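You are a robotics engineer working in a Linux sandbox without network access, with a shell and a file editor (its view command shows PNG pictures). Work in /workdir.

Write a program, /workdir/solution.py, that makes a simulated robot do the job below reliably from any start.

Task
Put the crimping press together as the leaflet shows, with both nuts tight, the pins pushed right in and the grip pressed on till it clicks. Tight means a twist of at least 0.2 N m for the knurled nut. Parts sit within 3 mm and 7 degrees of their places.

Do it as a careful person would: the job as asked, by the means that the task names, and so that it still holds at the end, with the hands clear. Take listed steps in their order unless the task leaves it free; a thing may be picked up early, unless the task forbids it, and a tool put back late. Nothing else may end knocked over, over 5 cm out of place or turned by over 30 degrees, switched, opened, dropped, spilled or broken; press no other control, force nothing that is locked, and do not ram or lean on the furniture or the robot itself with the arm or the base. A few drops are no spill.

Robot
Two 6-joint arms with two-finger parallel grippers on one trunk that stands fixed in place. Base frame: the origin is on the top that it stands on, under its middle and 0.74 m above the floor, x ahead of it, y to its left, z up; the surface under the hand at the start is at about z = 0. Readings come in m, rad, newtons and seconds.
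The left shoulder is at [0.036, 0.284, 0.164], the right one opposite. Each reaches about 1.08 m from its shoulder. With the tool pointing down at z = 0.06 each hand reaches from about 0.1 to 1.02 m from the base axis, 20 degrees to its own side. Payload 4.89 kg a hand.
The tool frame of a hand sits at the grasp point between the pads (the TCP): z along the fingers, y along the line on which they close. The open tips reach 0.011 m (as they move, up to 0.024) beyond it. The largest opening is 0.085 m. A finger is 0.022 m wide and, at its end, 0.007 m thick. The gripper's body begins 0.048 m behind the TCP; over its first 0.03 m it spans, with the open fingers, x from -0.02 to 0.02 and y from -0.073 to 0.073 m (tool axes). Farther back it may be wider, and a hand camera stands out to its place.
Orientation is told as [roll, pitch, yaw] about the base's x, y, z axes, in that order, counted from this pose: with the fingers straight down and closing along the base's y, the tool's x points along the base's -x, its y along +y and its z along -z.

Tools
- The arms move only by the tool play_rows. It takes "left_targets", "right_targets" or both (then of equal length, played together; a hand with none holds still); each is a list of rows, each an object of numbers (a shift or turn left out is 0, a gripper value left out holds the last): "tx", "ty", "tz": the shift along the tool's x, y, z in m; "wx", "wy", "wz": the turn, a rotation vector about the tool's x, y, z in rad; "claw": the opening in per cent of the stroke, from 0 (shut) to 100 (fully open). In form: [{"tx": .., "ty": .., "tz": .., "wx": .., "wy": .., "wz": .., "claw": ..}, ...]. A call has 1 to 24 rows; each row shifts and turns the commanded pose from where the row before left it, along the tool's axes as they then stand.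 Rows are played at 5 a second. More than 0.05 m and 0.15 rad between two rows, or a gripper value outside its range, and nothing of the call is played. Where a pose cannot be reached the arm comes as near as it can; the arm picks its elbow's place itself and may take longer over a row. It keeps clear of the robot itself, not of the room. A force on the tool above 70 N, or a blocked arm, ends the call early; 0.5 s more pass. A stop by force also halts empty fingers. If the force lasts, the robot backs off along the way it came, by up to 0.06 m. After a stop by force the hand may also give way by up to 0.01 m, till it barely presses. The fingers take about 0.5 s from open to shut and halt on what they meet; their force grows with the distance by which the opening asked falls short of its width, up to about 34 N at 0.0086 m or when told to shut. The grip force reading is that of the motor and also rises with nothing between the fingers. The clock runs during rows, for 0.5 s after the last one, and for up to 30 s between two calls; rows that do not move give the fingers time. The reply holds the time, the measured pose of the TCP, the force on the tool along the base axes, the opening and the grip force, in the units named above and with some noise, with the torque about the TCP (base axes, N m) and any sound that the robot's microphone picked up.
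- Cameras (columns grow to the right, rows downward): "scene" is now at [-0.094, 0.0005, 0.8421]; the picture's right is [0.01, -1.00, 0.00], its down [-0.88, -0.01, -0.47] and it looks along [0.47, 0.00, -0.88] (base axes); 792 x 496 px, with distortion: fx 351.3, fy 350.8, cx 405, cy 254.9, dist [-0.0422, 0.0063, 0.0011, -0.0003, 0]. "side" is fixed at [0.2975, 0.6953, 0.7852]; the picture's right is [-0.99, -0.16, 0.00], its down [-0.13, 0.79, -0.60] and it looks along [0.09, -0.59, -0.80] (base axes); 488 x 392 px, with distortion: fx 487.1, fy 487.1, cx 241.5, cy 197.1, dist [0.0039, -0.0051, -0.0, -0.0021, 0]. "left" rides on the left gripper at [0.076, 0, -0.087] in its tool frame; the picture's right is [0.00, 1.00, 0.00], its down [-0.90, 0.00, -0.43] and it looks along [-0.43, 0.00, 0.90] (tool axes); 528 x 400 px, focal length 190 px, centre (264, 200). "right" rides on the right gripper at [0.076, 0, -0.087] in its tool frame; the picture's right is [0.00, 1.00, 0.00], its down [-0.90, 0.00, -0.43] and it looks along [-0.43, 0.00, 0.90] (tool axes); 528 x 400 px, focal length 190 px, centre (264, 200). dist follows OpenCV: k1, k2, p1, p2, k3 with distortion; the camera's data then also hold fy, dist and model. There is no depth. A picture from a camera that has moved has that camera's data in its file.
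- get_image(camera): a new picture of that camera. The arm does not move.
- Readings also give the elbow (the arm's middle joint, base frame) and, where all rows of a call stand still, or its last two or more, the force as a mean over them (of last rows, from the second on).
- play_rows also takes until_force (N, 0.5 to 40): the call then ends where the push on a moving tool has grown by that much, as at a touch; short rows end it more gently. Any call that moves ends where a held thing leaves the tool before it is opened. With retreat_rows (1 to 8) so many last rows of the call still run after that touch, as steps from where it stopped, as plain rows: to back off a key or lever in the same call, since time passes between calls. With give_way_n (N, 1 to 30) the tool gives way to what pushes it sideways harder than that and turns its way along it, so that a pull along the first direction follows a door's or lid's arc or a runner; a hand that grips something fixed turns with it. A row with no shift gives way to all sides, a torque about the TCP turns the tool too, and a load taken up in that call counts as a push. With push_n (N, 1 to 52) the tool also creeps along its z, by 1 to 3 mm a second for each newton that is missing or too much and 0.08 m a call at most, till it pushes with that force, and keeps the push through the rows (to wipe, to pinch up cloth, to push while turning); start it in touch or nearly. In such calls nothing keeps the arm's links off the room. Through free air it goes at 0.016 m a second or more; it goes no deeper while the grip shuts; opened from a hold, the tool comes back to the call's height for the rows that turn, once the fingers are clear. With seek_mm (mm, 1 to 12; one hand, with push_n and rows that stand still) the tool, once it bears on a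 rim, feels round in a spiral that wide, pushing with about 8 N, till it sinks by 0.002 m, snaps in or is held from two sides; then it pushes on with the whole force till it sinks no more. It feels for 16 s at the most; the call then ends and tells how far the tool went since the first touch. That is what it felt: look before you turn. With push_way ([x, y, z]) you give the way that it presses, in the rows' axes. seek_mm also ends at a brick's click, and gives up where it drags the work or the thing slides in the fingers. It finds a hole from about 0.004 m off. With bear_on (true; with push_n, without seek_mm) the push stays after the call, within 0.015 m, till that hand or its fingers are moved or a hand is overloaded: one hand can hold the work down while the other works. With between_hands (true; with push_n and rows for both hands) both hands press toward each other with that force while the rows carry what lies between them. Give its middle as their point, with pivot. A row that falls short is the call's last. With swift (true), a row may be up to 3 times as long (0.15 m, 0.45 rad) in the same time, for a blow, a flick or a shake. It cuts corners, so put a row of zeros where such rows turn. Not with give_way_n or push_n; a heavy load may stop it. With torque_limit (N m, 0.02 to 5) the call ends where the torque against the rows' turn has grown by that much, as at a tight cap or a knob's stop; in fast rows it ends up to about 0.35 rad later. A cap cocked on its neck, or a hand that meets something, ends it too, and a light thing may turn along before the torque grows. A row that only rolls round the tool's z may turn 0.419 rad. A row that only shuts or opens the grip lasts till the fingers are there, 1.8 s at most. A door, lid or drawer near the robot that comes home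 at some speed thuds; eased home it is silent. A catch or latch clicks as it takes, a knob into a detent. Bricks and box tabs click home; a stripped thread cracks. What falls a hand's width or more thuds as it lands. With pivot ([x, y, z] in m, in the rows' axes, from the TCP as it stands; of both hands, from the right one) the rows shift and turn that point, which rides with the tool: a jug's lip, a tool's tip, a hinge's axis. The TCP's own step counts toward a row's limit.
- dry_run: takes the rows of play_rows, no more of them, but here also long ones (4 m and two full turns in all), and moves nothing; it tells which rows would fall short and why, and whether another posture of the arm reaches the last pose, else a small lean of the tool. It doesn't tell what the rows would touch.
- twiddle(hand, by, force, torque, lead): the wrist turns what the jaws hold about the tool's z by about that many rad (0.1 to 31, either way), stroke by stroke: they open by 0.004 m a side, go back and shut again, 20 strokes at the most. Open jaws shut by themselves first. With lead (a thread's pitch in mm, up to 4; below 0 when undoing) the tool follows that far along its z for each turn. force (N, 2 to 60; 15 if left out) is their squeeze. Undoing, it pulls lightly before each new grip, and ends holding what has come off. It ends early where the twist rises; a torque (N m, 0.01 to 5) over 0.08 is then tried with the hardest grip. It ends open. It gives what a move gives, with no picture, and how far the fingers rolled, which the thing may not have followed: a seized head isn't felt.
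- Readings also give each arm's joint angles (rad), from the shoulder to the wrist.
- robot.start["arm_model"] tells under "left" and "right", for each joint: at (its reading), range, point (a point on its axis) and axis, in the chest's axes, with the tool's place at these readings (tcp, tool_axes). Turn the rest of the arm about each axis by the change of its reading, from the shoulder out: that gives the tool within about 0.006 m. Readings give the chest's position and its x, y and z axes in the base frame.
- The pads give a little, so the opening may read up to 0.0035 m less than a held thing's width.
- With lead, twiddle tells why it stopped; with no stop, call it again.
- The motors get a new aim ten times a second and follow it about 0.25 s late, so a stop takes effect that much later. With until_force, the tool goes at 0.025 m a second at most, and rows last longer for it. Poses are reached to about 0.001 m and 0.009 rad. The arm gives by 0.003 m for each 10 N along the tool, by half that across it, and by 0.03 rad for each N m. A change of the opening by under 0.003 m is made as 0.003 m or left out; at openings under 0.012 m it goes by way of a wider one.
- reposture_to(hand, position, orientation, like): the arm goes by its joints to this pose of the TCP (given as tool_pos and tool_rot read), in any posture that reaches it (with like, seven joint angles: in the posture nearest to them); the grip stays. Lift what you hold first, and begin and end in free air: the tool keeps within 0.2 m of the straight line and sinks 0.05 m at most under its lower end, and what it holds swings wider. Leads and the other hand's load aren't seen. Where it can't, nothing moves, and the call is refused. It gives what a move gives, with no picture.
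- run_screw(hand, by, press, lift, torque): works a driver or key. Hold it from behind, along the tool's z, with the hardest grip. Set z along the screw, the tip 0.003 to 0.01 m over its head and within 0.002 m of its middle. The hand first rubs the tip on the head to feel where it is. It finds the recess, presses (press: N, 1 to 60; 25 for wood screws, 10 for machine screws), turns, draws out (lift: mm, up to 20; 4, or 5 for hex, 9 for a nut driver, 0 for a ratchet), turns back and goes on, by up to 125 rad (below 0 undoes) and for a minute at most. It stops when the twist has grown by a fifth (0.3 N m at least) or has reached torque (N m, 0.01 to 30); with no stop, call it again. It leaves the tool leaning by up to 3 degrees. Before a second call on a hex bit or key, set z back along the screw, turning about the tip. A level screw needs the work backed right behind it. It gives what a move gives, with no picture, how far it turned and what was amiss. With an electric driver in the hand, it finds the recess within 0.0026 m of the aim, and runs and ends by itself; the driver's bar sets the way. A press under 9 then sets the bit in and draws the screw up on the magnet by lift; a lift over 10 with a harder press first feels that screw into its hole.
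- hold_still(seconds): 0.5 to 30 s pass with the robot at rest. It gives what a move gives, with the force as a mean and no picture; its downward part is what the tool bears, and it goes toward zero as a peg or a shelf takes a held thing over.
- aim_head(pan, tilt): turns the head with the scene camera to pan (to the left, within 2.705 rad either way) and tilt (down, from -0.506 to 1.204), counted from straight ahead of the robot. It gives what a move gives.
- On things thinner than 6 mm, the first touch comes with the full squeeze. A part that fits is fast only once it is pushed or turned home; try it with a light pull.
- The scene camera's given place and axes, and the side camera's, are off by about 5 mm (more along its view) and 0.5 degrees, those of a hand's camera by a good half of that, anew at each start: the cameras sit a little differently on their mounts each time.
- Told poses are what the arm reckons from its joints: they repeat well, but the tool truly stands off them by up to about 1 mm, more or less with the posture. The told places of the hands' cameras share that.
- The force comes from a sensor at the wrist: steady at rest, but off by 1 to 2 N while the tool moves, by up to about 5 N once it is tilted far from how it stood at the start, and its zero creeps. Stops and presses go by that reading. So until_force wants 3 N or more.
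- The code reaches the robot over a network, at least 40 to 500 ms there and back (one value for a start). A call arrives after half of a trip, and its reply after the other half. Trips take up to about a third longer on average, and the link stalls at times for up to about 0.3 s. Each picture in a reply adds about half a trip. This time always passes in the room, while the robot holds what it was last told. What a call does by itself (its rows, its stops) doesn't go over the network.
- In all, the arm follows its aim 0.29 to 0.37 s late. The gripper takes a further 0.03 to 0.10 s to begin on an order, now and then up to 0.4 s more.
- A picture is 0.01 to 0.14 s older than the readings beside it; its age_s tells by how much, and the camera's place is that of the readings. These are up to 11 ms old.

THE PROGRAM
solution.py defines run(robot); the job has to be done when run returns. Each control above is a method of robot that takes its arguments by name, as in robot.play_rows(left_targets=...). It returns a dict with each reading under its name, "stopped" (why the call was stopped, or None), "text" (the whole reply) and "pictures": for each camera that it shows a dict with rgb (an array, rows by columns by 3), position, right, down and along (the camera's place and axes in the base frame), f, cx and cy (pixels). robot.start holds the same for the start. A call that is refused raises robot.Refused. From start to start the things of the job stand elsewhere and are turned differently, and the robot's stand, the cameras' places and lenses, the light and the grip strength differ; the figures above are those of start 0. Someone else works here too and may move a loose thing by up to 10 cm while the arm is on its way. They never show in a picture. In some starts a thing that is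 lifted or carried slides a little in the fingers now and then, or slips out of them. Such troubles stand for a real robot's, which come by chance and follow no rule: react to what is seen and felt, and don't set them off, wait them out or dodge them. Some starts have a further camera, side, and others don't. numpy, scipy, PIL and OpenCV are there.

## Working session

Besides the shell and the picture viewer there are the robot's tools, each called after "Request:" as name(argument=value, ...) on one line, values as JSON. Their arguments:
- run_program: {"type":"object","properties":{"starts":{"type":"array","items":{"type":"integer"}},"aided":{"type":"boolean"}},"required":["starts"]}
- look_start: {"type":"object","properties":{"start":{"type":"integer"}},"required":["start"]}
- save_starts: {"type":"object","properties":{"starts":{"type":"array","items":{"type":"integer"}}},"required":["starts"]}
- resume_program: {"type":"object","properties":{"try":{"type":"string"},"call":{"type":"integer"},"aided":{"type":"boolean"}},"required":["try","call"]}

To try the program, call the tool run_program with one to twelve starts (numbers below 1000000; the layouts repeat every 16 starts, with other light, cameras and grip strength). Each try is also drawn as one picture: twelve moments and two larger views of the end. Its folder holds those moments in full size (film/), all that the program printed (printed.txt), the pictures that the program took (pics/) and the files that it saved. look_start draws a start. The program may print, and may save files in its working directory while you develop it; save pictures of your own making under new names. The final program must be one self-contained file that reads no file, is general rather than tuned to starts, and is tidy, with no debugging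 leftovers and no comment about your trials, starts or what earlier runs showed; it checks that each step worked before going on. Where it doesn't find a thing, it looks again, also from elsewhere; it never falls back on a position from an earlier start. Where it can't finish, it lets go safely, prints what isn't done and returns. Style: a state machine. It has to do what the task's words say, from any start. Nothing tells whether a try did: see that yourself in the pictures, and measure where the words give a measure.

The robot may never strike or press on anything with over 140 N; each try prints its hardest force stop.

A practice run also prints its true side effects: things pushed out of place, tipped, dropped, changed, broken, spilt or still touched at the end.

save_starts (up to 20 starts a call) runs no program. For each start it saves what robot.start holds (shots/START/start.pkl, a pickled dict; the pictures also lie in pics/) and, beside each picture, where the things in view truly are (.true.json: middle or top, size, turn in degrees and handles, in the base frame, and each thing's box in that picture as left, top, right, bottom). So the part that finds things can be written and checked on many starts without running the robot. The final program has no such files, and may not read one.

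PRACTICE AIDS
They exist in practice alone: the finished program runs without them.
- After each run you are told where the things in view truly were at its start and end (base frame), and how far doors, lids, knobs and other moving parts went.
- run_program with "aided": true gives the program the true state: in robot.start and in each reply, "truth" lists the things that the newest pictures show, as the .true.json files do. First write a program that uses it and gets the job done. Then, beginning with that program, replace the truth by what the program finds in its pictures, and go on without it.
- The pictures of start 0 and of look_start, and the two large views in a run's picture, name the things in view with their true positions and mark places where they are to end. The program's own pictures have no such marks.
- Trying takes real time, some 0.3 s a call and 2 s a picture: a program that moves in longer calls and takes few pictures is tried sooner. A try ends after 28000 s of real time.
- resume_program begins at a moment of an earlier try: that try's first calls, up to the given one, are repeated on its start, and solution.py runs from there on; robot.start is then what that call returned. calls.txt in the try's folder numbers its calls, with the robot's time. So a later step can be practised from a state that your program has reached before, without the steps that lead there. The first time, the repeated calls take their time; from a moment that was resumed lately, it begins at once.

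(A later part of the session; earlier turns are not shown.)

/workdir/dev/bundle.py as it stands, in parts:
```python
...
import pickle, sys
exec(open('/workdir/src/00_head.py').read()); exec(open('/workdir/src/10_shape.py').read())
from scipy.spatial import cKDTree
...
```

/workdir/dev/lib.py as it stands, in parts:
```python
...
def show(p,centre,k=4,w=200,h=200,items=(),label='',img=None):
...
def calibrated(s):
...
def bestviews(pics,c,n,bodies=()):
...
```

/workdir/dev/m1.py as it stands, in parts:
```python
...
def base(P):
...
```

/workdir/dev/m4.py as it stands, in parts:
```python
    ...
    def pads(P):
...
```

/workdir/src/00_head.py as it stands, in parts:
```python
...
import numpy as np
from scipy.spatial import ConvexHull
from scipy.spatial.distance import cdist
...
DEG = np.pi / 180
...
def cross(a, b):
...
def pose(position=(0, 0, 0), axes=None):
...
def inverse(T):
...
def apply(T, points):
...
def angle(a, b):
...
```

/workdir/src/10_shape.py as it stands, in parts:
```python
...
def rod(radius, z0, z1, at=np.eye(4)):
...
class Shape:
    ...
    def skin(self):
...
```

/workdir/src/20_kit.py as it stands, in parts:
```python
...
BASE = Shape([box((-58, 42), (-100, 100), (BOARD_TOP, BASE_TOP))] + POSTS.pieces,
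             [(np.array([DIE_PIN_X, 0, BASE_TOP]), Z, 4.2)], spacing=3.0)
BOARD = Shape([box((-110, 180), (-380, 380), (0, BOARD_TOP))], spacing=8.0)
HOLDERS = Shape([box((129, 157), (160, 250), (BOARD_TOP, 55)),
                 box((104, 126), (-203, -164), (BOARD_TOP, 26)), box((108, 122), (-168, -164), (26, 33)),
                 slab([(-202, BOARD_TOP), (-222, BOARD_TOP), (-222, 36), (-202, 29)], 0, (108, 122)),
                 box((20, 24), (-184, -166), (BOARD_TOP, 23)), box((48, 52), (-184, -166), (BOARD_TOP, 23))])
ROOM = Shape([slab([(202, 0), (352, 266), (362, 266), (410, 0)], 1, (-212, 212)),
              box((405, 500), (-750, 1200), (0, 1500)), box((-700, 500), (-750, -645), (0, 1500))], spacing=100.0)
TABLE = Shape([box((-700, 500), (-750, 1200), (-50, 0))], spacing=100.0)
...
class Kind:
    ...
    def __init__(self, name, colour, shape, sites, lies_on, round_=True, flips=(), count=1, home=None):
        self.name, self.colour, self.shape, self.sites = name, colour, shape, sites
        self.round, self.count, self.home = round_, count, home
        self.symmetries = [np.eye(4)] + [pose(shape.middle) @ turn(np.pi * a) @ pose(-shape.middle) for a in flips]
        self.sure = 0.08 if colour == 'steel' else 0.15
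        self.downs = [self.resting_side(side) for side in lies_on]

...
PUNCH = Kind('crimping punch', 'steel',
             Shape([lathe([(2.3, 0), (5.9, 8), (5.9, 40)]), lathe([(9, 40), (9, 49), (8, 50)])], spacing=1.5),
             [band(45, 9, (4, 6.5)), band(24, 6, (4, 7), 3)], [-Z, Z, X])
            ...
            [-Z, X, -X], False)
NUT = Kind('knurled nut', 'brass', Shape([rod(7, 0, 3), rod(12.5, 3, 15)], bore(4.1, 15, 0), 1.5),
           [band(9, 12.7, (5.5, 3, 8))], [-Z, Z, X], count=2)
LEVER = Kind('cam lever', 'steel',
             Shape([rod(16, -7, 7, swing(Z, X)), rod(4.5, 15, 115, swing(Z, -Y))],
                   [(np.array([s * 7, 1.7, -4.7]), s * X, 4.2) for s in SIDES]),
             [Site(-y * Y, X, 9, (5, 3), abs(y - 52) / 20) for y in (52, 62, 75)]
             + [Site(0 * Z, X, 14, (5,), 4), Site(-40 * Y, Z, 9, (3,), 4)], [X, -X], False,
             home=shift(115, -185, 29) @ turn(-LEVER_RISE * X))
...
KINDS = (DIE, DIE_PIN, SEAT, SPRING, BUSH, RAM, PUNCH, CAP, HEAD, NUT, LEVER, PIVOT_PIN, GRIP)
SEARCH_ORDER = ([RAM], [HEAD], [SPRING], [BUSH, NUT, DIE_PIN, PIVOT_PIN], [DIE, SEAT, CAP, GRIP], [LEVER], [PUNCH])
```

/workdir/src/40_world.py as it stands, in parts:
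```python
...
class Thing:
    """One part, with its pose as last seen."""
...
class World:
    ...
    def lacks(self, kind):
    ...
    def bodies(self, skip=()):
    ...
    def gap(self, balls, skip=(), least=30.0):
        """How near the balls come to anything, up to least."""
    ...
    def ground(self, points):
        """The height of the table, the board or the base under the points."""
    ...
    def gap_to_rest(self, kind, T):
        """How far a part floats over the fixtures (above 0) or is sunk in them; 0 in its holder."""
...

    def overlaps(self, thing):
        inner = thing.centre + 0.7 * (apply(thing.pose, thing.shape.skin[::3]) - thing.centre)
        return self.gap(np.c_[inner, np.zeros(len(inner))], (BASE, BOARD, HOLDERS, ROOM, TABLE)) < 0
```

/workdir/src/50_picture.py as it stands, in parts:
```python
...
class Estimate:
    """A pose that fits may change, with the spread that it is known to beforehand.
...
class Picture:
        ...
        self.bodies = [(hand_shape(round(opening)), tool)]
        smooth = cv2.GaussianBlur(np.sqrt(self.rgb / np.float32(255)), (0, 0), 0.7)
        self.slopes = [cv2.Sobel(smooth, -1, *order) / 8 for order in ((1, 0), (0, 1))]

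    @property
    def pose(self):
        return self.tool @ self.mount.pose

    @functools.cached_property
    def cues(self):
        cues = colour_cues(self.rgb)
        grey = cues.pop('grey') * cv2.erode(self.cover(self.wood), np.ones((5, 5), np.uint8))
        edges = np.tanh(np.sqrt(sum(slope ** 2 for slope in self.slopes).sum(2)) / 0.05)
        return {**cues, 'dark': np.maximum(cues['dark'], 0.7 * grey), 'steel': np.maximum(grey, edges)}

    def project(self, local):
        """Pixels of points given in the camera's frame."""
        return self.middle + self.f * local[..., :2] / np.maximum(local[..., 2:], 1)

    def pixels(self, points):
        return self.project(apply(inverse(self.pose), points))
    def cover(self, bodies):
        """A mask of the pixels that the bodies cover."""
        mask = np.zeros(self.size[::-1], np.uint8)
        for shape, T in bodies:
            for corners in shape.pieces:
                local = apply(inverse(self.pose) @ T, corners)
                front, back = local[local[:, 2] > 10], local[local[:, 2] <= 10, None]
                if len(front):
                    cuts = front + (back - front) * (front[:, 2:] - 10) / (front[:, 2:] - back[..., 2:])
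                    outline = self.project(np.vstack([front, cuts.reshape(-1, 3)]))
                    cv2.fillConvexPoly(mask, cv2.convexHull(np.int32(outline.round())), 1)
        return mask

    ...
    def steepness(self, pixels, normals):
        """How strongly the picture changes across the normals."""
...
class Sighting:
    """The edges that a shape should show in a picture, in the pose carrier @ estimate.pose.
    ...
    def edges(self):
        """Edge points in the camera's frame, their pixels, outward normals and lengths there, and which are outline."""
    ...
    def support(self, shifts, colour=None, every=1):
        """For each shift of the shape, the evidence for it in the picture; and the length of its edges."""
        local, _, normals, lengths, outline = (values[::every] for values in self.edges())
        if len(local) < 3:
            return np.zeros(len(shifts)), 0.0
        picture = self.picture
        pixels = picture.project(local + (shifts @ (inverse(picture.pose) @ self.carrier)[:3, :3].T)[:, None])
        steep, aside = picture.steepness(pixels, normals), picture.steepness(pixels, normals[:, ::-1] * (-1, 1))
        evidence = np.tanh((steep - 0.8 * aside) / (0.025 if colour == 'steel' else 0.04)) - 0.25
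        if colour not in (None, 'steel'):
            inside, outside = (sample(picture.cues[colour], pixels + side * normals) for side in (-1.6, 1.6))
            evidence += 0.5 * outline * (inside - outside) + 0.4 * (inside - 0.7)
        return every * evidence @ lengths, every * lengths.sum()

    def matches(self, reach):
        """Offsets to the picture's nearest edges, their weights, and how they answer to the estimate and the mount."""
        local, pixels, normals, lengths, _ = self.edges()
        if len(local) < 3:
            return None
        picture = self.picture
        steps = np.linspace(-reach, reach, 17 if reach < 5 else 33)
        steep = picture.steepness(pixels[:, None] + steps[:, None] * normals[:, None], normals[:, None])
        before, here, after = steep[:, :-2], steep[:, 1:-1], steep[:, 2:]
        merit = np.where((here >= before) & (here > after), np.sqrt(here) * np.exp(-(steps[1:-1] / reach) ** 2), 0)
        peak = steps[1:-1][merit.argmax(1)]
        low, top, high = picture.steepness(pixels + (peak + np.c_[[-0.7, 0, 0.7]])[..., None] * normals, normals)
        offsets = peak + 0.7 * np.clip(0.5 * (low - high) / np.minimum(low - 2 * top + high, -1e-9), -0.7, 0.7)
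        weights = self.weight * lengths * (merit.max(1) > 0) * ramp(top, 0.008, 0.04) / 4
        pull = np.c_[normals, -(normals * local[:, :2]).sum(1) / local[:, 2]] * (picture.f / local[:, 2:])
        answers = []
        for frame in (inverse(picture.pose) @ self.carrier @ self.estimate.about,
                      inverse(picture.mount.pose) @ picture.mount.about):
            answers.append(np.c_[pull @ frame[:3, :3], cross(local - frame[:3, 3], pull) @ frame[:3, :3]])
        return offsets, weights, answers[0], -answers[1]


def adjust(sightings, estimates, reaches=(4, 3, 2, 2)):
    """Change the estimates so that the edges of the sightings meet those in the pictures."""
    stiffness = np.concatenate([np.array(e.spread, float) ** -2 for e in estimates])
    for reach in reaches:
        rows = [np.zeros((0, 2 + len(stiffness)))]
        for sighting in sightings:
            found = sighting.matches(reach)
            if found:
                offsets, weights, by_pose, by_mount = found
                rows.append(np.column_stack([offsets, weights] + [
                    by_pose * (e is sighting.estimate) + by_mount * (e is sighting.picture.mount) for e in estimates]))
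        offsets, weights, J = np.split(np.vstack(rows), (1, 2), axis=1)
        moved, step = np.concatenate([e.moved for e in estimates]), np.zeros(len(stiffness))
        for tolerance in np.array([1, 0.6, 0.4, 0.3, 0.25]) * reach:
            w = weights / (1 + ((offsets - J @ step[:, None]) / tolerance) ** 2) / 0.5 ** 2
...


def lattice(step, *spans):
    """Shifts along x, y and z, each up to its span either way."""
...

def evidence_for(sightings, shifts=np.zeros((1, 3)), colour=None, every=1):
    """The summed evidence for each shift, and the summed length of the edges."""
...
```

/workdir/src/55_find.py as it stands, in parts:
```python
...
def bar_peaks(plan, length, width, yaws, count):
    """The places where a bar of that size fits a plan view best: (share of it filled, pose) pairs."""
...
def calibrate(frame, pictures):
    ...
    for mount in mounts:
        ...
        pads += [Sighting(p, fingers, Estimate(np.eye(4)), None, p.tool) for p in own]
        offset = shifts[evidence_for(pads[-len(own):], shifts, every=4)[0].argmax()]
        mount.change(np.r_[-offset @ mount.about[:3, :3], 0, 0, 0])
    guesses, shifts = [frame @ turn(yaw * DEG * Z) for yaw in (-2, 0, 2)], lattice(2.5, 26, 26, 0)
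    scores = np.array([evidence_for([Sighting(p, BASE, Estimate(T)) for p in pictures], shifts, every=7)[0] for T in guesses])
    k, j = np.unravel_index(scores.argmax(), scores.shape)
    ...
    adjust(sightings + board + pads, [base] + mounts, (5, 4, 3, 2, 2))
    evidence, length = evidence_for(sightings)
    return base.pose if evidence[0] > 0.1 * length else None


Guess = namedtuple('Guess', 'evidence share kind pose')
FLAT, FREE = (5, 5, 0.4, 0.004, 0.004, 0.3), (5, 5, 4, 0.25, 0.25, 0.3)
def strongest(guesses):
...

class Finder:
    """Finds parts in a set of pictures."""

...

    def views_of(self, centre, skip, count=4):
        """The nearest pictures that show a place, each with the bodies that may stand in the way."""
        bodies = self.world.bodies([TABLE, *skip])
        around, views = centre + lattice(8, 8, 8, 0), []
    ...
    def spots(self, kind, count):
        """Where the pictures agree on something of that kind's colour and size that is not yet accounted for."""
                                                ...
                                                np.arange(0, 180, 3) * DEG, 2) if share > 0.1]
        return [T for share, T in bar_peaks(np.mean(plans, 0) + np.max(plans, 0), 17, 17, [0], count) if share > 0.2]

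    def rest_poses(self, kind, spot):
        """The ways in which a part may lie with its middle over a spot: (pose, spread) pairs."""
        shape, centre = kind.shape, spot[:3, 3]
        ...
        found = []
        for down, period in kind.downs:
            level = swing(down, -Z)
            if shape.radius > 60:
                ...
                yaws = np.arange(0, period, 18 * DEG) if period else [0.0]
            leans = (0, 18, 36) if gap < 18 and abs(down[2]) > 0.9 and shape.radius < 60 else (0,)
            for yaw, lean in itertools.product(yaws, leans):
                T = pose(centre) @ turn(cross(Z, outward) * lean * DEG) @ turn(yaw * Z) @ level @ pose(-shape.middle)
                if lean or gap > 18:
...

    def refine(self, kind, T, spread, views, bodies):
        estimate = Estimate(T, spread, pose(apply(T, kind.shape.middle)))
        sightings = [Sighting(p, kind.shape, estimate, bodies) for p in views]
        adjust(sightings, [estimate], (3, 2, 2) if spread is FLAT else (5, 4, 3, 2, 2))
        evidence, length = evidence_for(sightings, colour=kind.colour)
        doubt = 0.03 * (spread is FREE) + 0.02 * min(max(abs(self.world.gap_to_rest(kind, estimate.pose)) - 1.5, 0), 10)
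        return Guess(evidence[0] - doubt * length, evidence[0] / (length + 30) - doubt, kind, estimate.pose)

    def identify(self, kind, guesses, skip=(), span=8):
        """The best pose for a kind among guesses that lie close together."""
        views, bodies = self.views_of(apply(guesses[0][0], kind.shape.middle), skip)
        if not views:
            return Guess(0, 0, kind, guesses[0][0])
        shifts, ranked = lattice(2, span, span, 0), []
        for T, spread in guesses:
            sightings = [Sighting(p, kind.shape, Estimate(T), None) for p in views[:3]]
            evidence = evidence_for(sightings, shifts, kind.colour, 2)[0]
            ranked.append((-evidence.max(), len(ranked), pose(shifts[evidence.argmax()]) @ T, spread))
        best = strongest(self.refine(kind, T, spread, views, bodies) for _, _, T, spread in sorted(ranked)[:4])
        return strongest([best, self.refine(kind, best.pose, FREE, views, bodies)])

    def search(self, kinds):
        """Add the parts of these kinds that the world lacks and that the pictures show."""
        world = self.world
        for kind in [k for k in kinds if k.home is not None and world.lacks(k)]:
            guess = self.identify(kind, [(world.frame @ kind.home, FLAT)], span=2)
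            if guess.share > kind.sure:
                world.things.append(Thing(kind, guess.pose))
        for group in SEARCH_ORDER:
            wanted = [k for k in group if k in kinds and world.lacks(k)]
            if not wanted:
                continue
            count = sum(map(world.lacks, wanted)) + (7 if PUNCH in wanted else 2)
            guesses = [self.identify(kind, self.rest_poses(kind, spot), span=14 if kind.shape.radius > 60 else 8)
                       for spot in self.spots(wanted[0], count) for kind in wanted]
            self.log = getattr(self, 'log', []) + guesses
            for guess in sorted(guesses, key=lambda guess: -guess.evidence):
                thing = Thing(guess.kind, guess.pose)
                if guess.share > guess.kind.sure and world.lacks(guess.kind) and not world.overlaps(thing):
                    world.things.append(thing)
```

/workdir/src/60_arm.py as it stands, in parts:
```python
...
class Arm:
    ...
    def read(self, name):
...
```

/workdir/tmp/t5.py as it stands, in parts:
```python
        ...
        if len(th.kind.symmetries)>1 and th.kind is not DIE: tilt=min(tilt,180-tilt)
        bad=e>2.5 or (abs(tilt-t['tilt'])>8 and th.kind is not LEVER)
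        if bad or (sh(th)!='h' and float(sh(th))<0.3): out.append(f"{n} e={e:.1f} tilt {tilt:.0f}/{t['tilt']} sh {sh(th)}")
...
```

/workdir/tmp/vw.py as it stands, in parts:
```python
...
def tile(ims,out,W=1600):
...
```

```bash
cd /workdir && export OMP_NUM_THREADS=1 OPENBLAS_NUM_THREADS=1; (python3 tmp/t5.py 0 1 2 3 4 5 6 7 > tmp/o1.txt 2>&1 & python3 tmp/t5.py 8 9 10 11 12 13 14 15 > tmp/o2.txt 2>&1; wait); cat tmp/o1.txt tmp/o2.txt
```

```text
0 59s cam lever e=2.8 tilt 20/70 sh h; MISSED crimping punch [537. 283.   7.]; MISSED spring seat [222. 377.  15.]; +grip [ 399. -233.   21.] t85 sh 0.96; +spring seat [-52. -77.   5.] t9 sh 0.24; +crimping punch [523. 286.  13.] t99 sh 0.19
1 58s MISSED anvil die [211. 154.  20.]; MISSED guide bush [424. 125.  19.]; MISSED knurled nut [ 199. -205.    9.]; +guide bush [ 200. -202.   19.] t20 sh 0.57; +knurled nut [425. 125.  17.] t180 sh 0.52; +grip [ 326. -295.   21.] t79 sh 0.92; +anvil die [215. 152.   7.] t175 sh 0.35
2 59s MISSED crimping punch [512. 228.  25.]; MISSED guide bush [388. -73.  19.]; MISSED knurled nut [ 230. -104.   17.]; +guide bush [ 229. -107.   19.] t0 sh 0.52; +knurled nut [389. -74.  16.] t180 sh 0.62; +grip [ 334. -330.   31.] t0 sh 1.08; +crimping punch [494. 218.  16.] t84 sh 0.21
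3 63s MISSED anvil die [220.  80.  20.]; cam lever e=3.3 tilt 20/70 sh h; MISSED spring seat [214. 252.  15.]; +grip [ 346. -315.   21.] t82 sh 0.95
4 58s cam lever e=3.1 tilt 20/70 sh h; knurled nut e=0.7 tilt 180/0 sh 0.64; MISSED spring seat [449. 206.  15.]; +grip [ 318. -375.   21.] t82 sh 0.90
5 62s knurled nut e=1.3 tilt 180/0 sh 0.66; MISSED spring seat [211.   8.  15.]; MISSED thrust cap [ 270. -272.   25.]; +grip [ 387. -230.   21.] t82 sh 0.87; +thrust cap [211.   8.  17.] t9 sh 0.53; +spring seat [ 270. -273.   15.] t0 sh 0.66
6 58s anvil die e=4.1 tilt 0/0 sh 0.27; crimping punch e=0.3 tilt 0/0 sh 0.26; knurled nut e=1.3 tilt 180/0 sh 0.72; spring seat e=0.8 tilt 42/33 sh 0.90; +grip [ 390. -388.   21.] t82 sh 0.99
7 55s anvil die e=6.3 tilt 0/0 sh 0.31; cam lever e=2.6 tilt 20/70 sh h; MISSED crimping punch [510. 197.  25.]; knurled nut e=1.2 tilt 180/0 sh 0.57; +grip [ 368. -335.   21.] t82 sh 0.89; +crimping punch [497. 196.  12.] t85 sh 0.12
8 62s anvil die e=6.1 tilt 174/0 sh 0.55; MISSED crimping punch [511. 266.  25.]; knurled nut e=4.3 tilt 180/0 sh 0.44; knurled nut e=1.6 tilt 180/0 sh 0.66; MISSED spring seat [213. 168.  15.]; MISSED thrust cap [ 259. -438.   25.]; +grip [ 385. -319.   21.] t82 sh 0.94; +thrust cap [214. 169.  24.] t7 sh 0.47; +crimping punch [ 260. -433.   34.] t180 sh 0.23
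9 59s cam lever e=2.9 tilt 20/70 sh h; knurled nut e=0.9 tilt 90/90 sh 0.23; knurled nut e=1.7 tilt 141/40 sh 0.54; MISSED spring seat [217.  56.  15.]; +grip [ 379. -257.   21.] t82 sh 0.95
10 60s cam lever e=2.8 tilt 20/70 sh h; MISSED crimping punch [510. 199.  25.]; MISSED spring seat [214. 224.  15.]; MISSED thrust cap [ 281. -421.   25.]; +grip [ 394. -381.   21.] t82 sh 0.90; +spring seat [ 281. -421.   15.] t0 sh 0.70; +thrust cap [215. 223.  27.] t10 sh 0.50; +crimping punch [ 313. -489.    6.] t93 sh 0.18
11 57s anvil die e=7.6 tilt 150/0 sh 0.32; knurled nut e=1.9 tilt 180/0 sh 0.62; +grip [ 322. -382.   22.] t82 sh 0.97
12 62s cam lever e=2.6 tilt 20/70 sh h; knurled nut e=1.0 tilt 180/0 sh 0.60; knurled nut e=1.4 tilt 180/0 sh 0.66; MISSED spring seat [221. 276.  15.]; +grip [ 393. -364.   21.] t87 sh 0.92
13 66s knurled nut e=2.3 tilt 177/0 sh 0.53; knurled nut e=2.1 tilt 158/18 sh 0.67; +grip [ 368. -383.   21.] t82 sh 1.00
14 51s MISSED crimping punch [510. 332.  25.]; knurled nut e=0.8 tilt 180/0 sh 0.68; MISSED spring seat [225.  54.  15.]; MISSED thrust cap [  74. -261.   16.]; +grip [ 356. -278.   21.] t82 sh 1.05; +thrust cap [225.  54.  24.] t0 sh 0.61; +spring seat [  75. -261.    6.] t0 sh 0.65; +crimping punch [428. 409.   7.] t95 sh 0.19
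15 56s cam lever e=2.5 tilt 20/70 sh h; knurled nut e=3.3 tilt 163/17 sh 0.63; knurled nut e=1.4 tilt 180/0 sh 0.67; MISSED spring seat [225. 213.  15.]; MISSED thrust cap [ 102. -256.   16.]; +grip [ 347. -305.   21.] t82 sh 0.94; +thrust cap [226. 214.  24.] t0 sh 0.39; +spring seat [ 102. -256.    6.] t0 sh 0.64
```

```bash
cd /workdir && cat > tmp/t6.py <<'E'
exec(open('dev/lib.py').read())
K={k.name:k for k in KINDS}
ims=[]
for a in sys.argv[1:]:
    s,x,y,z,ov=map(int,a.split(',')); c=np.array([x,y,z],float)
    G,pics=calibrated(s); things,log=pickle.load(open(f'tmp/found{s}.pkl','rb'))
    items=[(K[n].shape,T) for n,T in things if np.linalg.norm(apply(T,K[n].shape.middle)-c)<25]
    print(a,[(n,round(e),round(sh,2),int(angle(T[:3,2],Z)/DEG),apply(T,K[n].shape.middle).round().tolist()) for e,sh,n,T in log if np.linalg.norm(apply(T,K[n].shape.middle)-c)<25])
    vs=bestviews(pics,c,4,[(BASE,G),(HOLDERS,G),(ROOM,G)])
    for p in (vs*4)[:4]: ims.append(show(p,c,min(8,0.024*np.linalg.norm(p.pose[:3,3]-c)),200,190,items if ov else (),label=f'{s} {p.name}'))
tile(ims,'tmp/a.png',1600)
E
python3 tmp/t6.py 6,194,-249,13,0 9,196,-236,13,0 9,200,-190,11,0 12,283,-215,17,0 2,230,-104,17,0 2,388,-73,19,1 1,211,154,20,1 5,211,8,15,1 5,270,-272,25,1 14,74,-261,16,1 2,512,228,25,1 10,510,199,25,1 0,537,283,7,1 3,220,80,20,1 0,222,377,15,1 11,211,272,20,1
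```

```text
6,194,-249,13,0 [('guide bush', 208, np.float64(0.32), 20, [194.0, -249.0, 13.0]), ('knurled nut', 251, np.float64(0.56), 90, [194.0, -250.0, 12.0])]
9,196,-236,13,0 [('guide bush', 120, np.float64(0.16), 0, [196.0, -234.0, 10.0]), ('knurled nut', 119, np.float64(0.23), 89, [196.0, -236.0, 12.0]), ('crimping punch', 58, np.float64(0.12), 84, [206.0, -254.0, 16.0])]
9,200,-190,11,0 [('guide bush', 376, np.float64(0.32), 25, [203.0, -190.0, 13.0]), ('knurled nut', 489, np.float64(0.54), 141, [199.0, -190.0, 13.0])]
12,283,-215,17,0 [('guide bush', 467, np.float64(0.46), 0, [284.0, -216.0, 19.0]), ('knurled nut', 507, np.float64(0.66), 179, [283.0, -216.0, 17.0]), ('guide bush', 264, np.float64(0.43), 127, [284.0, -221.0, 14.0]), ('knurled nut', 157, np.float64(0.27), 82, [285.0, -223.0, 21.0])]
2,230,-104,17,0 [('guide bush', 565, np.float64(0.52), 0, [229.0, -107.0, 19.0]), ('knurled nut', 469, np.float64(0.91), 0, [230.0, -104.0, 17.0])]
2,388,-73,19,1 [('guide bush', 563, np.float64(0.74), 0, [389.0, -74.0, 18.0]), ('knurled nut', 364, np.float64(0.62), 179, [389.0, -74.0, 16.0])]
1,211,154,20,1 [('anvil die', 247, np.float64(0.35), 174, [215.0, 152.0, 7.0]), ('spring seat', 0, 0, 0, [225.0, 144.0, 6.0]), ('thrust cap', 22, np.float64(0.04), 109, [218.0, 150.0, 10.0]), ('grip', 100, np.float64(0.19), 81, [218.0, 148.0, 12.0])]
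5,211,8,15,1 [('anvil die', -57, np.float64(-0.09), 90, [216.0, 6.0, 17.0]), ('spring seat', 0, 0, 0, [210.0, 6.0, 6.0]), ('thrust cap', 303, np.float64(0.53), 9, [211.0, 8.0, 17.0]), ('grip', 65, np.float64(0.12), 81, [218.0, 1.0, 12.0])]
5,270,-272,25,1 [('anvil die', 55, np.float64(0.11), 0, [272.0, -278.0, 20.0]), ('spring seat', 184, np.float64(0.66), 0, [270.0, -273.0, 15.0]), ('thrust cap', 169, np.float64(0.64), 0, [271.0, -272.0, 24.0]), ('grip', 65, np.float64(0.3), 81, [273.0, -275.0, 21.0])]
14,74,-261,16,1 [('anvil die', 54, np.float64(0.21), 110, [74.0, -254.0, 15.0]), ('spring seat', 173, np.float64(0.65), 0, [75.0, -261.0, 6.0]), ('thrust cap', 191, np.float64(0.74), 0, [75.0, -261.0, 16.0]), ('grip', 124, np.float64(0.76), 94, [68.0, -265.0, 8.0])]
2,512,228,25,1 [('crimping punch', 67, np.float64(0.21), 84, [494.0, 218.0, 16.0]), ('crimping punch', 52, np.float64(0.11), 84, [503.0, 208.0, 16.0])]
10,510,199,25,1 [('crimping punch', 16, np.float64(0.03), 84, [503.0, 187.0, 16.0])]
0,537,283,7,1 [('crimping punch', 67, np.float64(0.19), 99, [523.0, 286.0, 13.0])]
3,220,80,20,1 [('anvil die', 154, np.float64(0.11), 179, [224.0, 70.0, 19.0]), ('spring seat', 88, np.float64(0.14), 90, [234.0, 70.0, 21.0]), ('thrust cap', 108, np.float64(0.11), 179, [230.0, 67.0, 25.0]), ('grip', 104, np.float64(0.15), 81, [224.0, 72.0, 20.0]), ('crimping punch', 79, np.float64(0.09), 84, [230.0, 64.0, 17.0]), ('crimping punch', 93, np.float64(0.1), 84, [226.0, 78.0, 16.0]), ('crimping punch', 42, np.float64(0.05), 84, [221.0, 94.0, 16.0])]
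0,222,377,15,1 [('anvil die', 11, np.float64(0.04), 0, [225.0, 384.0, 11.0]), ('spring seat', 0, 0, 0, [222.0, 375.0, 6.0]), ('thrust cap', 139, np.float64(0.43), 0, [222.0, 377.0, 25.0]), ('grip', 65, np.float64(0.31), 81, [221.0, 386.0, 12.0]), ('crimping punch', 65, np.float64(0.21), 179, [225.0, 375.0, 34.0])]
11,211,272,20,1 [('anvil die', 125, np.float64(0.29), 179, [216.0, 270.0, 20.0]), ('spring seat', 0, 0, 0, [225.0, 270.0, 6.0]), ('grip', 54, np.float64(0.24), 81, [219.0, 263.0, 20.0]), ('anvil die', 133, np.float64(0.32), 150, [213.0, 272.0, 13.0]), ('thrust cap', 53, np.float64(0.15), 105, [208.0, 261.0, 18.0]), ('grip', 52, np.float64(0.23), 81, [219.0, 263.0, 20.0])]
```

View /workdir/tmp/a.png

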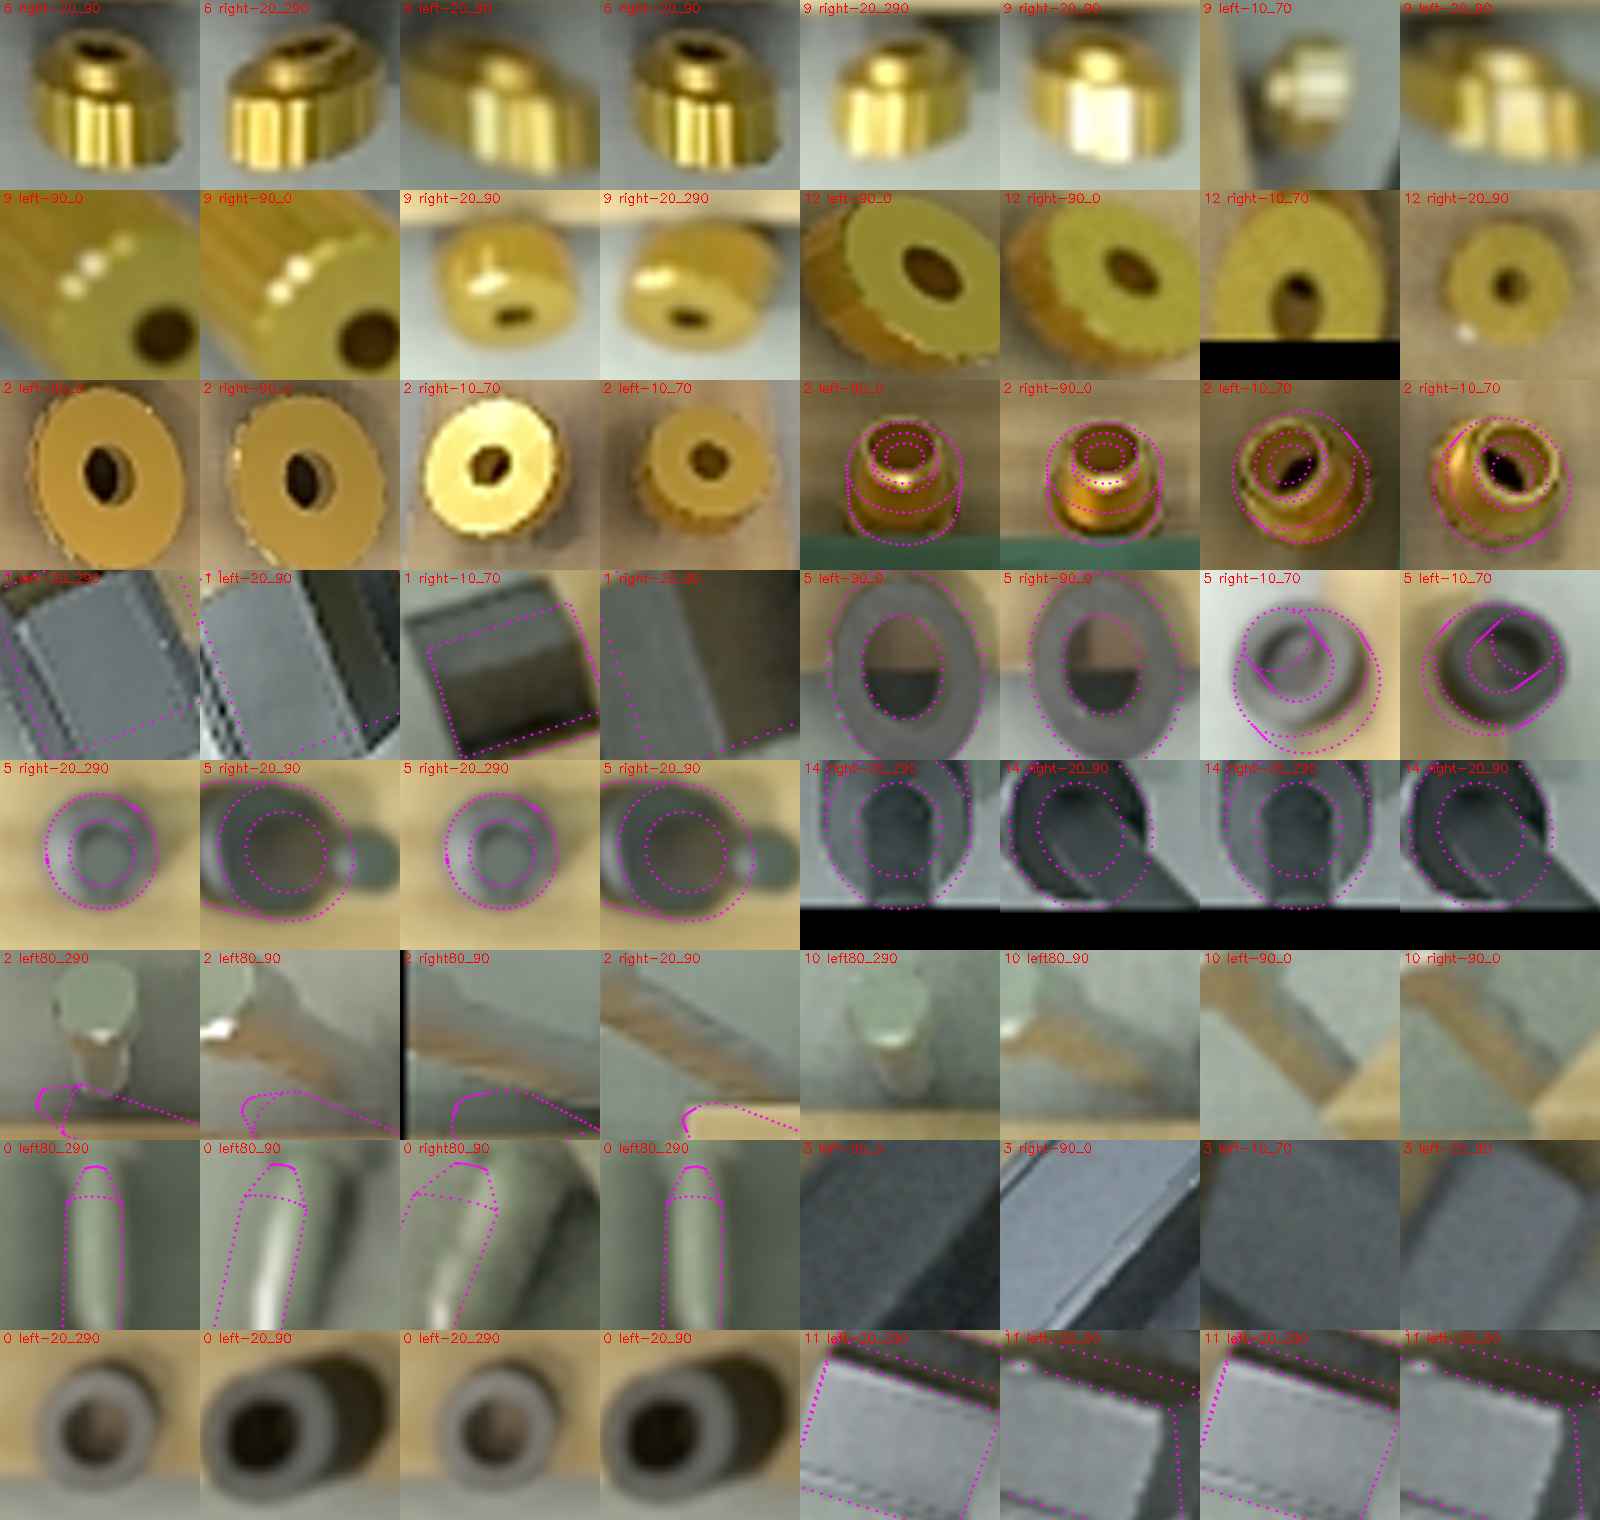

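```bash
cd /workdir && python3 - <<'E'
p='/workdir/src/50_picture.py'; s=open(p).read()
a=s.index("    def matches(self, reach):"); b=s.index("def adjust(")
s=s[:a]+'''    def nearest_edges(self, pixels, normals, reach):
        """Offsets along the normals to the picture's nearest edges, and how clear these are, from 0 to 1."""
        steps = np.linspace(-reach, reach, 13 if reach < 4 else 25)
        steep = self.picture.steepness(pixels[:, None] + steps[:, None] * normals[:, None], normals[:, None])
        before, here, after = steep[:, :-2], steep[:, 1:-1], steep[:, 2:]
        merit = np.where((here >= before) & (here > after), np.sqrt(here) * np.exp(-(steps[1:-1] / reach) ** 2), 0)
        peak = steps[1:-1][merit.argmax(1)]
        around = pixels + (peak + np.c_[[-0.7, 0, 0.7]])[..., None] * normals
        low, top, high = self.picture.steepness(around, normals)
        top_aside = self.picture.steepness(around[1], normals[:, ::-1] * (-1, 1))
        offsets = peak + 0.7 * np.clip(0.5 * (low - high) / np.minimum(low - 2 * top + high, -1e-9), -0.7, 0.7)
        return offsets, (merit.max(1) > 0) * np.tanh(np.maximum(top - 0.7 * top_aside - 0.002, 0) / 0.018)

    def agreement(self, colour=None):
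        """The evidence for the shape just where it is, from its edges and its colour; and the length of its edges."""
        _, pixels, normals, lengths, outline = self.edges()
        if len(pixels) < 3:
            return 0.0, 0.0
        offsets, clear = self.nearest_edges(pixels, normals, 2.5)
        evidence = (clear * np.exp(-(offsets / 1.1) ** 2) - np.where(outline, 0.35, 0.3)) @ lengths
        if colour not in (None, 'steel'):
            covered = self.picture.cover([(self.shape, self.carrier @ self.estimate.pose)])
            x, y, w, h = cv2.boundingRect(covered)
            area = np.s_[y:y + h, x:x + w]
            filled = ((self.picture.cues[colour][area] - 0.35) * covered[area] * self.picture.past_hand[area]).sum()
            evidence += filled * np.linalg.norm(self.picture.pose[:3, 3] - (self.carrier @ self.estimate.pose)[:3, 3]) / 1500
        return evidence, lengths.sum()

    def matches(self, reach):
        """Offsets to the picture's nearest edges, their weights, and how they answer to the estimate and the mount."""
        local, pixels, normals, lengths, _ = self.edges()
        if len(local) < 3:
            return None
        picture = self.picture
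        offsets, clear = self.nearest_edges(pixels, normals, reach)
        pull = np.c_[normals, -(normals * local[:, :2]).sum(1) / local[:, 2]] * (picture.f / local[:, 2:])
        answers = []
        for frame in (inverse(picture.pose) @ self.carrier @ self.estimate.about,
                      inverse(picture.mount.pose) @ picture.mount.about):
            answers.append(np.c_[pull @ frame[:3, :3], cross(local - frame[:3, 3], pull) @ frame[:3, :3]])
        return offsets, self.weight * lengths * clear ** 2 / 4, answers[0], -answers[1]


'''+s[b:]
s=s.replace('''    def project(self, local):''','''    @functools.cached_property
    def past_hand(self):
        return 1 - self.cover(self.bodies)

    def project(self, local):''')
s=s.replace('''        """For each shift of the shape, the evidence for it in the picture; and the length of its edges."""''','''        """For each shift of the shape, rough evidence for it in the picture."""''')
s=s.replace("return np.zeros(len(shifts)), 0.0","return np.zeros(len(shifts))").replace("return every * evidence @ lengths, every * lengths.sum()","return evidence @ lengths")
s=s.replace("(0.025 if colour == 'steel' else 0.04)) - 0.25","(0.025 if colour == 'steel' else 0.04)) - 0.35").replace("0.5 * outline * (inside - outside) + 0.4 * (inside - 0.7)","0.4 * outline * (inside - outside) + 0.2 * (inside - 0.7)")
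a=s.index("def evidence_for")
s=s[:a]+'''def agreement(sightings, colour=None):
    """The summed evidence of the sightings, and its share of the length of their edges."""
    evidence, length = np.sum([s.agreement(colour) for s in sightings] + [(0, 30)], 0)
    return evidence, evidence / length
'''
s=s.replace("cv2.convexHull(np.int32(outline.round())), 1)","cv2.convexHull(np.int32(8 * outline)), 1, shift=3)")
open(p,'w').write(s)

p='/workdir/src/55_find.py'; s=open(p).read()
s=s.replace("shifts[evidence_for(pads[-len(own):], shifts, every=4)[0].argmax()]","shifts[sum(s.support(shifts, every=4) for s in pads[-len(own):]).argmax()]")
s=s.replace("evidence_for([Sighting(p, BASE, Estimate(T)) for p in pictures], shifts, every=7)[0] for T","sum(Sighting(p, BASE, Estimate(T)).support(shifts, every=7) for p in pictures) for T")
s=s.replace('''    evidence, length = evidence_for(sightings)
    return base.pose if evidence[0] > 0.1 * length else None''','''    return base.pose if agreement(sightings)[1] > 0.1 else None''')
s=s.replace("self.world.bodies([TABLE, *skip])","self.world.bodies([TABLE, BOARD, *skip])")
s=s.replace("bar_peaks(np.mean(plans, 0) + np.max(plans, 0), 17, 17, [0], count)","bar_peaks(np.mean(plans, 0) + np.max(plans, 0), 22, 22, [0], count)")
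a=s.index("    def refine(self")
s=s[:a]+'''    def refine(self, kind, T, spread, views, bodies):
        estimate = Estimate(T, spread, pose(apply(T, kind.shape.middle)))
        sightings = [Sighting(p, kind.shape, estimate, bodies) for p in views]
        adjust(sightings, [estimate], (3, 2) if spread is FLAT else (5, 3, 3, 2))
        evidence, share = agreement(sightings, kind.colour)
        trust = (1 - 0.1 * (spread is FREE)) * (1 - 0.1 * np.clip(abs(self.world.gap_to_rest(kind, estimate.pose)) - 1.5, 0, 6))
        return Guess(evidence * trust, share * trust, kind, estimate.pose)

    def identify(self, kind, guesses, views, span, tries=3):
        """The best pose for a kind among guesses that lie close together."""
        shifts, ranked = lattice(max(2, span / 6), span, span, 0), []
        for T, spread in guesses:
            support = sum(Sighting(p, kind.shape, Estimate(T), None).support(shifts, kind.colour, 3) for p in views[0][:3])
            ranked.append((-support.max(), len(ranked), pose(shifts[support.argmax()]) @ T, spread))
        return strongest(self.refine(kind, T, spread, *views) for _, _, T, spread in sorted(ranked)[:tries])

    def examine(self, kinds, spot, skip=()):
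        """For each kind, its best pose at a spot.  Other ways to lie are tried where the usual one fits badly."""
        centre = spot[:3, 3] * (1, 1, 0)
        views = self.views_of(centre + (self.world.ground(centre) + 14) * Z, skip)
        if not views[0]:
            return []
        found = {}
        for usual in (True, False):
            for kind in kinds:
                guess = self.identify(kind, self.rest_poses(kind, spot, usual), views, kind.leeway, 2 if usual else 4)
                found[kind] = strongest([guess, found.get(kind, guess)])
            best = strongest(found.values())
            found[best.kind] = strongest([best, self.refine(best.kind, best.pose, FREE, *views)])
            if best.share > 0.55 and found[best.kind] is best:
                break
        return list(found.values())

    def search(self, kinds):
        """Add the parts of these kinds that the world lacks and that the pictures show."""
        world = self.world
        self.log = []
        for kind in [k for k in kinds if k.home is not None and world.lacks(k)]:
            home = world.frame @ kind.home
            views = self.views_of(apply(home, kind.shape.middle) + 10 * Z, [HOLDERS])[0], world.bodies([TABLE, BOARD])
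            guess = self.refine(kind, home, FLAT, *views)
            self.log.append(guess)
            if guess.share > kind.sure:
                world.things.append(Thing(kind, guess.pose))
        for group in SEARCH_ORDER:
            wanted = [k for k in group if k in kinds and world.lacks(k)]
            if not wanted:
                continue
            places = []
            for spot in self.spots(wanted[0], sum(map(world.lacks, wanted)) + (6 if PUNCH in wanted else 2)):
                if not any(world.is_within(spot, g) for place in places for g in place if g.share > 0.45):
                    places.append(self.examine(wanted, spot))
                    self.log += places[-1]
                if sum(strongest(place).share > 0.45 for place in places if place) >= sum(map(world.lacks, wanted)):
                    break
            self.assign(wanted, [place for place in places if place])

    def assign(self, kinds, places):
        """Give each lacking part the place that makes the best whole."""
        world, apart = self.world, []
        for place in sorted(places, key=lambda place: -strongest(place).evidence):
            if not any(overlap(strongest(place), strongest(other)) for other in apart):
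                apart.append(place)
        slots = [k for k, kind in enumerate(kinds) for _ in range(world.lacks(kind))]
        worth = np.array([[max(place[k].share, 0) * (place[k].evidence / max(strongest(place).evidence, 1)) for k in slots]
                          for place in apart]).reshape(-1, len(slots))
        for i, j in zip(*linear_sum_assignment(worth, maximize=True)):
            guess = apart[i][slots[j]]
            if guess.share > guess.kind.sure and not any(overlap(guess, thing) for thing in world.things):
                world.things.append(Thing(guess.kind, guess.pose))
'''
s=s.replace("world.is_within(spot, g)","is_within(spot[:3, 3], g)")
s=s.replace('''class Finder:''','''def overlap(a, b):
    """Whether two parts, or guesses of them, take the same room."""
    inner = a.kind.shape.middle + 0.75 * (a.kind.shape.skin[::3] - a.kind.shape.middle)
    return b.kind.shape.gap(apply(inverse(b.pose) @ a.pose, inner), np.zeros(len(inner)), 1.0) < 0


def is_within(spot, guess):
    return np.linalg.norm((apply(guess.pose, guess.kind.shape.skin) - spot)[:, :2], axis=1).min() < 7


class Finder:''')
s=s.replace('''    def rest_poses(self, kind, spot):
        """The ways in which a part may lie with its middle over a spot: (pose, spread) pairs."""''','''    def rest_poses(self, kind, spot, usual):
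        """The usual, or the other, ways in which a part may lie over a spot: (pose, spread) pairs."""''')
s=s.replace('''        for down, period in kind.downs:
''','''        for k, (down, period) in enumerate(kind.downs):
''')
s=s.replace('''            for yaw, lean in itertools.product(yaws, leans):
''','''            for yaw, lean in itertools.product(yaws, [lean for lean in leans if usual == (k + lean == 0)]):
''')
s=s.replace("leans = (0, 18, 36) if gap < 18 and abs(down[2]) > 0.9 and shape.radius < 60 else (0,)","leans = (0, 18, 36) if gap < 18 and k == 0 and shape.radius < 30 else (0,)")
open(p,'w').write(s)
p='/workdir/src/00_head.py'; s=open(p).read()
s=s.replace("from scipy.spatial import ConvexHull","from scipy.optimize import linear_sum_assignment\nfrom scipy.spatial import ConvexHull")
open(p,'w').write(s)
p='/workdir/src/20_kit.py'; s=open(p).read()
s=s.replace("self.sure = 0.08 if colour == 'steel' else 0.15","self.sure = 0.05 if colour == 'steel' else 0.12\n        self.leeway = 21 if colour == 'steel' else 15 if shape.radius > 26 else 8")
s=s.replace("rod(7, 0, 3), rod(12.5, 3, 15)","rod(8, 0, 4), rod(12.6, 4, 15)")
open(p,'w').write(s)
p='/workdir/src/40_world.py'; s=open(p).read()
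s=s[:s.index("\n    def overlaps")]
open(p,'w').write(s)
p='/workdir/tmp/t5.py'; s=open(p).read()
s=s.replace("bad=e>2.5 or","bad=e>2.5+(th.kind is LEVER) or")
open(p,'w').write(s)
p='/workdir/tmp/t6.py'; s=open(p).read()
s=s.replace("round(sh,2)","round(float(sh),2)").replace("min(8,0.024*","min(6,0.016*")
open(p,'w').write(s)
E
cat > tmp/p5.sh <<'E'
export OMP_NUM_THREADS=1 OPENBLAS_NUM_THREADS=1; (python3 tmp/t5.py 0 1 2 3 4 5 6 7 > tmp/o1.txt 2>&1 & python3 tmp/t5.py 8 9 10 11 12 13 14 15 > tmp/o2.txt 2>&1; wait); cat tmp/o1.txt tmp/o2.txt
E
bash tmp/p5.sh; OMP_NUM_THREADS=1 python3 -m cProfile -s tottime tmp/t5.py 3 | head -25
```

```text
0 23s cam lever e=2.9 tilt 20/70 sh 0.15; MISSED crimping punch [537. 283.   7.]; +grip [ 400. -233.   21.] t82 sh 0.91
1 17s cam lever e=2.3 tilt 20/70 sh 0.16; +grip [ 326. -295.   20.] t82 sh 0.92
2 18s cam lever e=1.1 tilt 20/70 sh 0.15; crimping punch e=0.2 tilt 0/0 sh 0.25; +grip [ 334. -330.   31.] t0 sh 1.01
3 20s cam lever e=3.3 tilt 20/70 sh 0.13; crimping punch e=0.5 tilt 0/0 sh 0.24; guide bush e=1.0 tilt 0/0 sh 0.29; guide bush e=1.0 tilt 0/0 sh 0.26; +grip [ 346. -315.   21.] t82 sh 1.07
4 15s cam lever e=3.1 tilt 20/70 sh 0.13; crimping punch e=0.5 tilt 0/0 sh 0.19; +grip [ 318. -374.   21.] t82 sh 0.94
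5 22s cam lever e=2.4 tilt 20/70 sh 0.14; crimping punch e=0.6 tilt 0/0 sh 0.21; +grip [ 387. -230.   21.] t82 sh 0.87
6 26s cam lever e=1.9 tilt 20/70 sh 0.15; crimping punch e=0.3 tilt 0/0 sh 0.16; +grip [ 389. -388.   21.] t82 sh 0.94
7 22s cam lever e=2.7 tilt 20/70 sh 0.12; crimping punch e=0.3 tilt 0/0 sh 0.21; +grip [ 368. -335.   21.] t82 sh 1.01
8 19s cam lever e=2.4 tilt 20/70 sh 0.14; crimping punch e=0.8 tilt 0/0 sh 0.21; +grip [ 384. -319.   21.] t82 sh 0.94
9 21s cam lever e=2.9 tilt 20/70 sh 0.14; crimping punch e=0.1 tilt 0/0 sh 0.22; guide bush e=0.8 tilt 0/0 sh 0.29; knurled nut e=1.1 tilt 90/90 sh 0.23; +grip [ 379. -257.   21.] t82 sh 0.96
10 21s cam lever e=2.8 tilt 20/70 sh 0.13; crimping punch e=0.5 tilt 0/0 sh 0.09; +grip [ 394. -380.   20.] t82 sh 0.83
11 20s cam lever e=1.2 tilt 20/70 sh 0.17; crimping punch e=0.5 tilt 0/0 sh 0.23; +grip [ 322. -382.   22.] t82 sh 1.23
12 19s cam lever e=2.4 tilt 20/70 sh 0.18; +grip [ 393. -364.   21.] t82 sh 0.86
13 27s cam lever e=2.2 tilt 20/70 sh 0.17; crimping punch e=0.9 tilt 0/0 sh 0.27; +grip [ 368. -383.   21.] t82 sh 1.12
14 19s cam lever e=2.2 tilt 20/70 sh 0.11; crimping punch e=1.7 tilt 0/0 sh 0.16; +grip [ 356. -278.   21.] t82 sh 1.13
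15 25s anvil die e=3.6 tilt 0/0 sh 0.43; cam lever e=2.5 tilt 20/70 sh 0.16; MISSED crimping punch [215. 250.  34.]; +grip [ 347. -305.   21.] t82 sh 1.10; +crimping punch [539. 259.  26.] t6 sh 0.06
3 28s cam lever e=3.3 tilt 20/70 sh 0.13; crimping punch e=0.5 tilt 0/0 sh 0.24; guide bush e=1.0 tilt 0/0 sh 0.29; guide bush e=1.0 tilt 0/0 sh 0.26; +grip [ 346. -315.   21.] t82 sh 1.07
         3441772 function calls (3419247 primitive calls) in 29.744 seconds

   Ordered by: internal time

   ncalls  tottime  percall  cumtime  percall filename:lineno(function)
      124    4.109    0.033    4.109    0.033 {filter2D}
    15383    3.737    0.000    4.666    0.000 10_shape.py:59(hides)
   256883    2.676    0.000    2.676    0.000 {method 'reduce' of 'numpy.ufunc' objects}
    33690    1.965    0.000    1.965    0.000 {remap}
     2982    1.381    0.000    6.637    0.002 50_picture.py:93(shows)
    22428    1.354    0.000    1.354    0.000 50_picture.py:73(project)
    86418    1.114    0.000    1.162    0.000 00_head.py:51(apply)
     5827    1.051    0.000    2.861    0.000 10_shape.py:69(contour)
    43422    0.800    0.000    2.727    0.000 50_picture.py:110(<genexpr>)
     3007    0.780    0.000    6.415    0.002 50_picture.py:139(support)
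     2820    0.690    0.000    2.261    0.001 50_picture.py:153(nearest_edges)
       20    0.495    0.025    0.685    0.034 10_shape.py:27(__init__)
        6    0.488    0.081    7.612    1.269 55_find.py:92(spots)
    14474    0.474    0.000    0.474    0.000 {built-in method numpy._core._multiarray_umath.c_einsum}
    33690    0.419    0.000    2.471    0.000 50_picture.py:9(sample)
    23578    0.365    0.000    1.003    0.000 _linalg.py:2623(norm)
    11851    0.347    0.000    0.347    0.000 00_head.py:23(cross)
    37400    0.344    0.000    0.760    0.000 00_head.py:47(inverse)
     5827    0.340    0.000   10.468    0.002 50_picture.py:124(edges)
```

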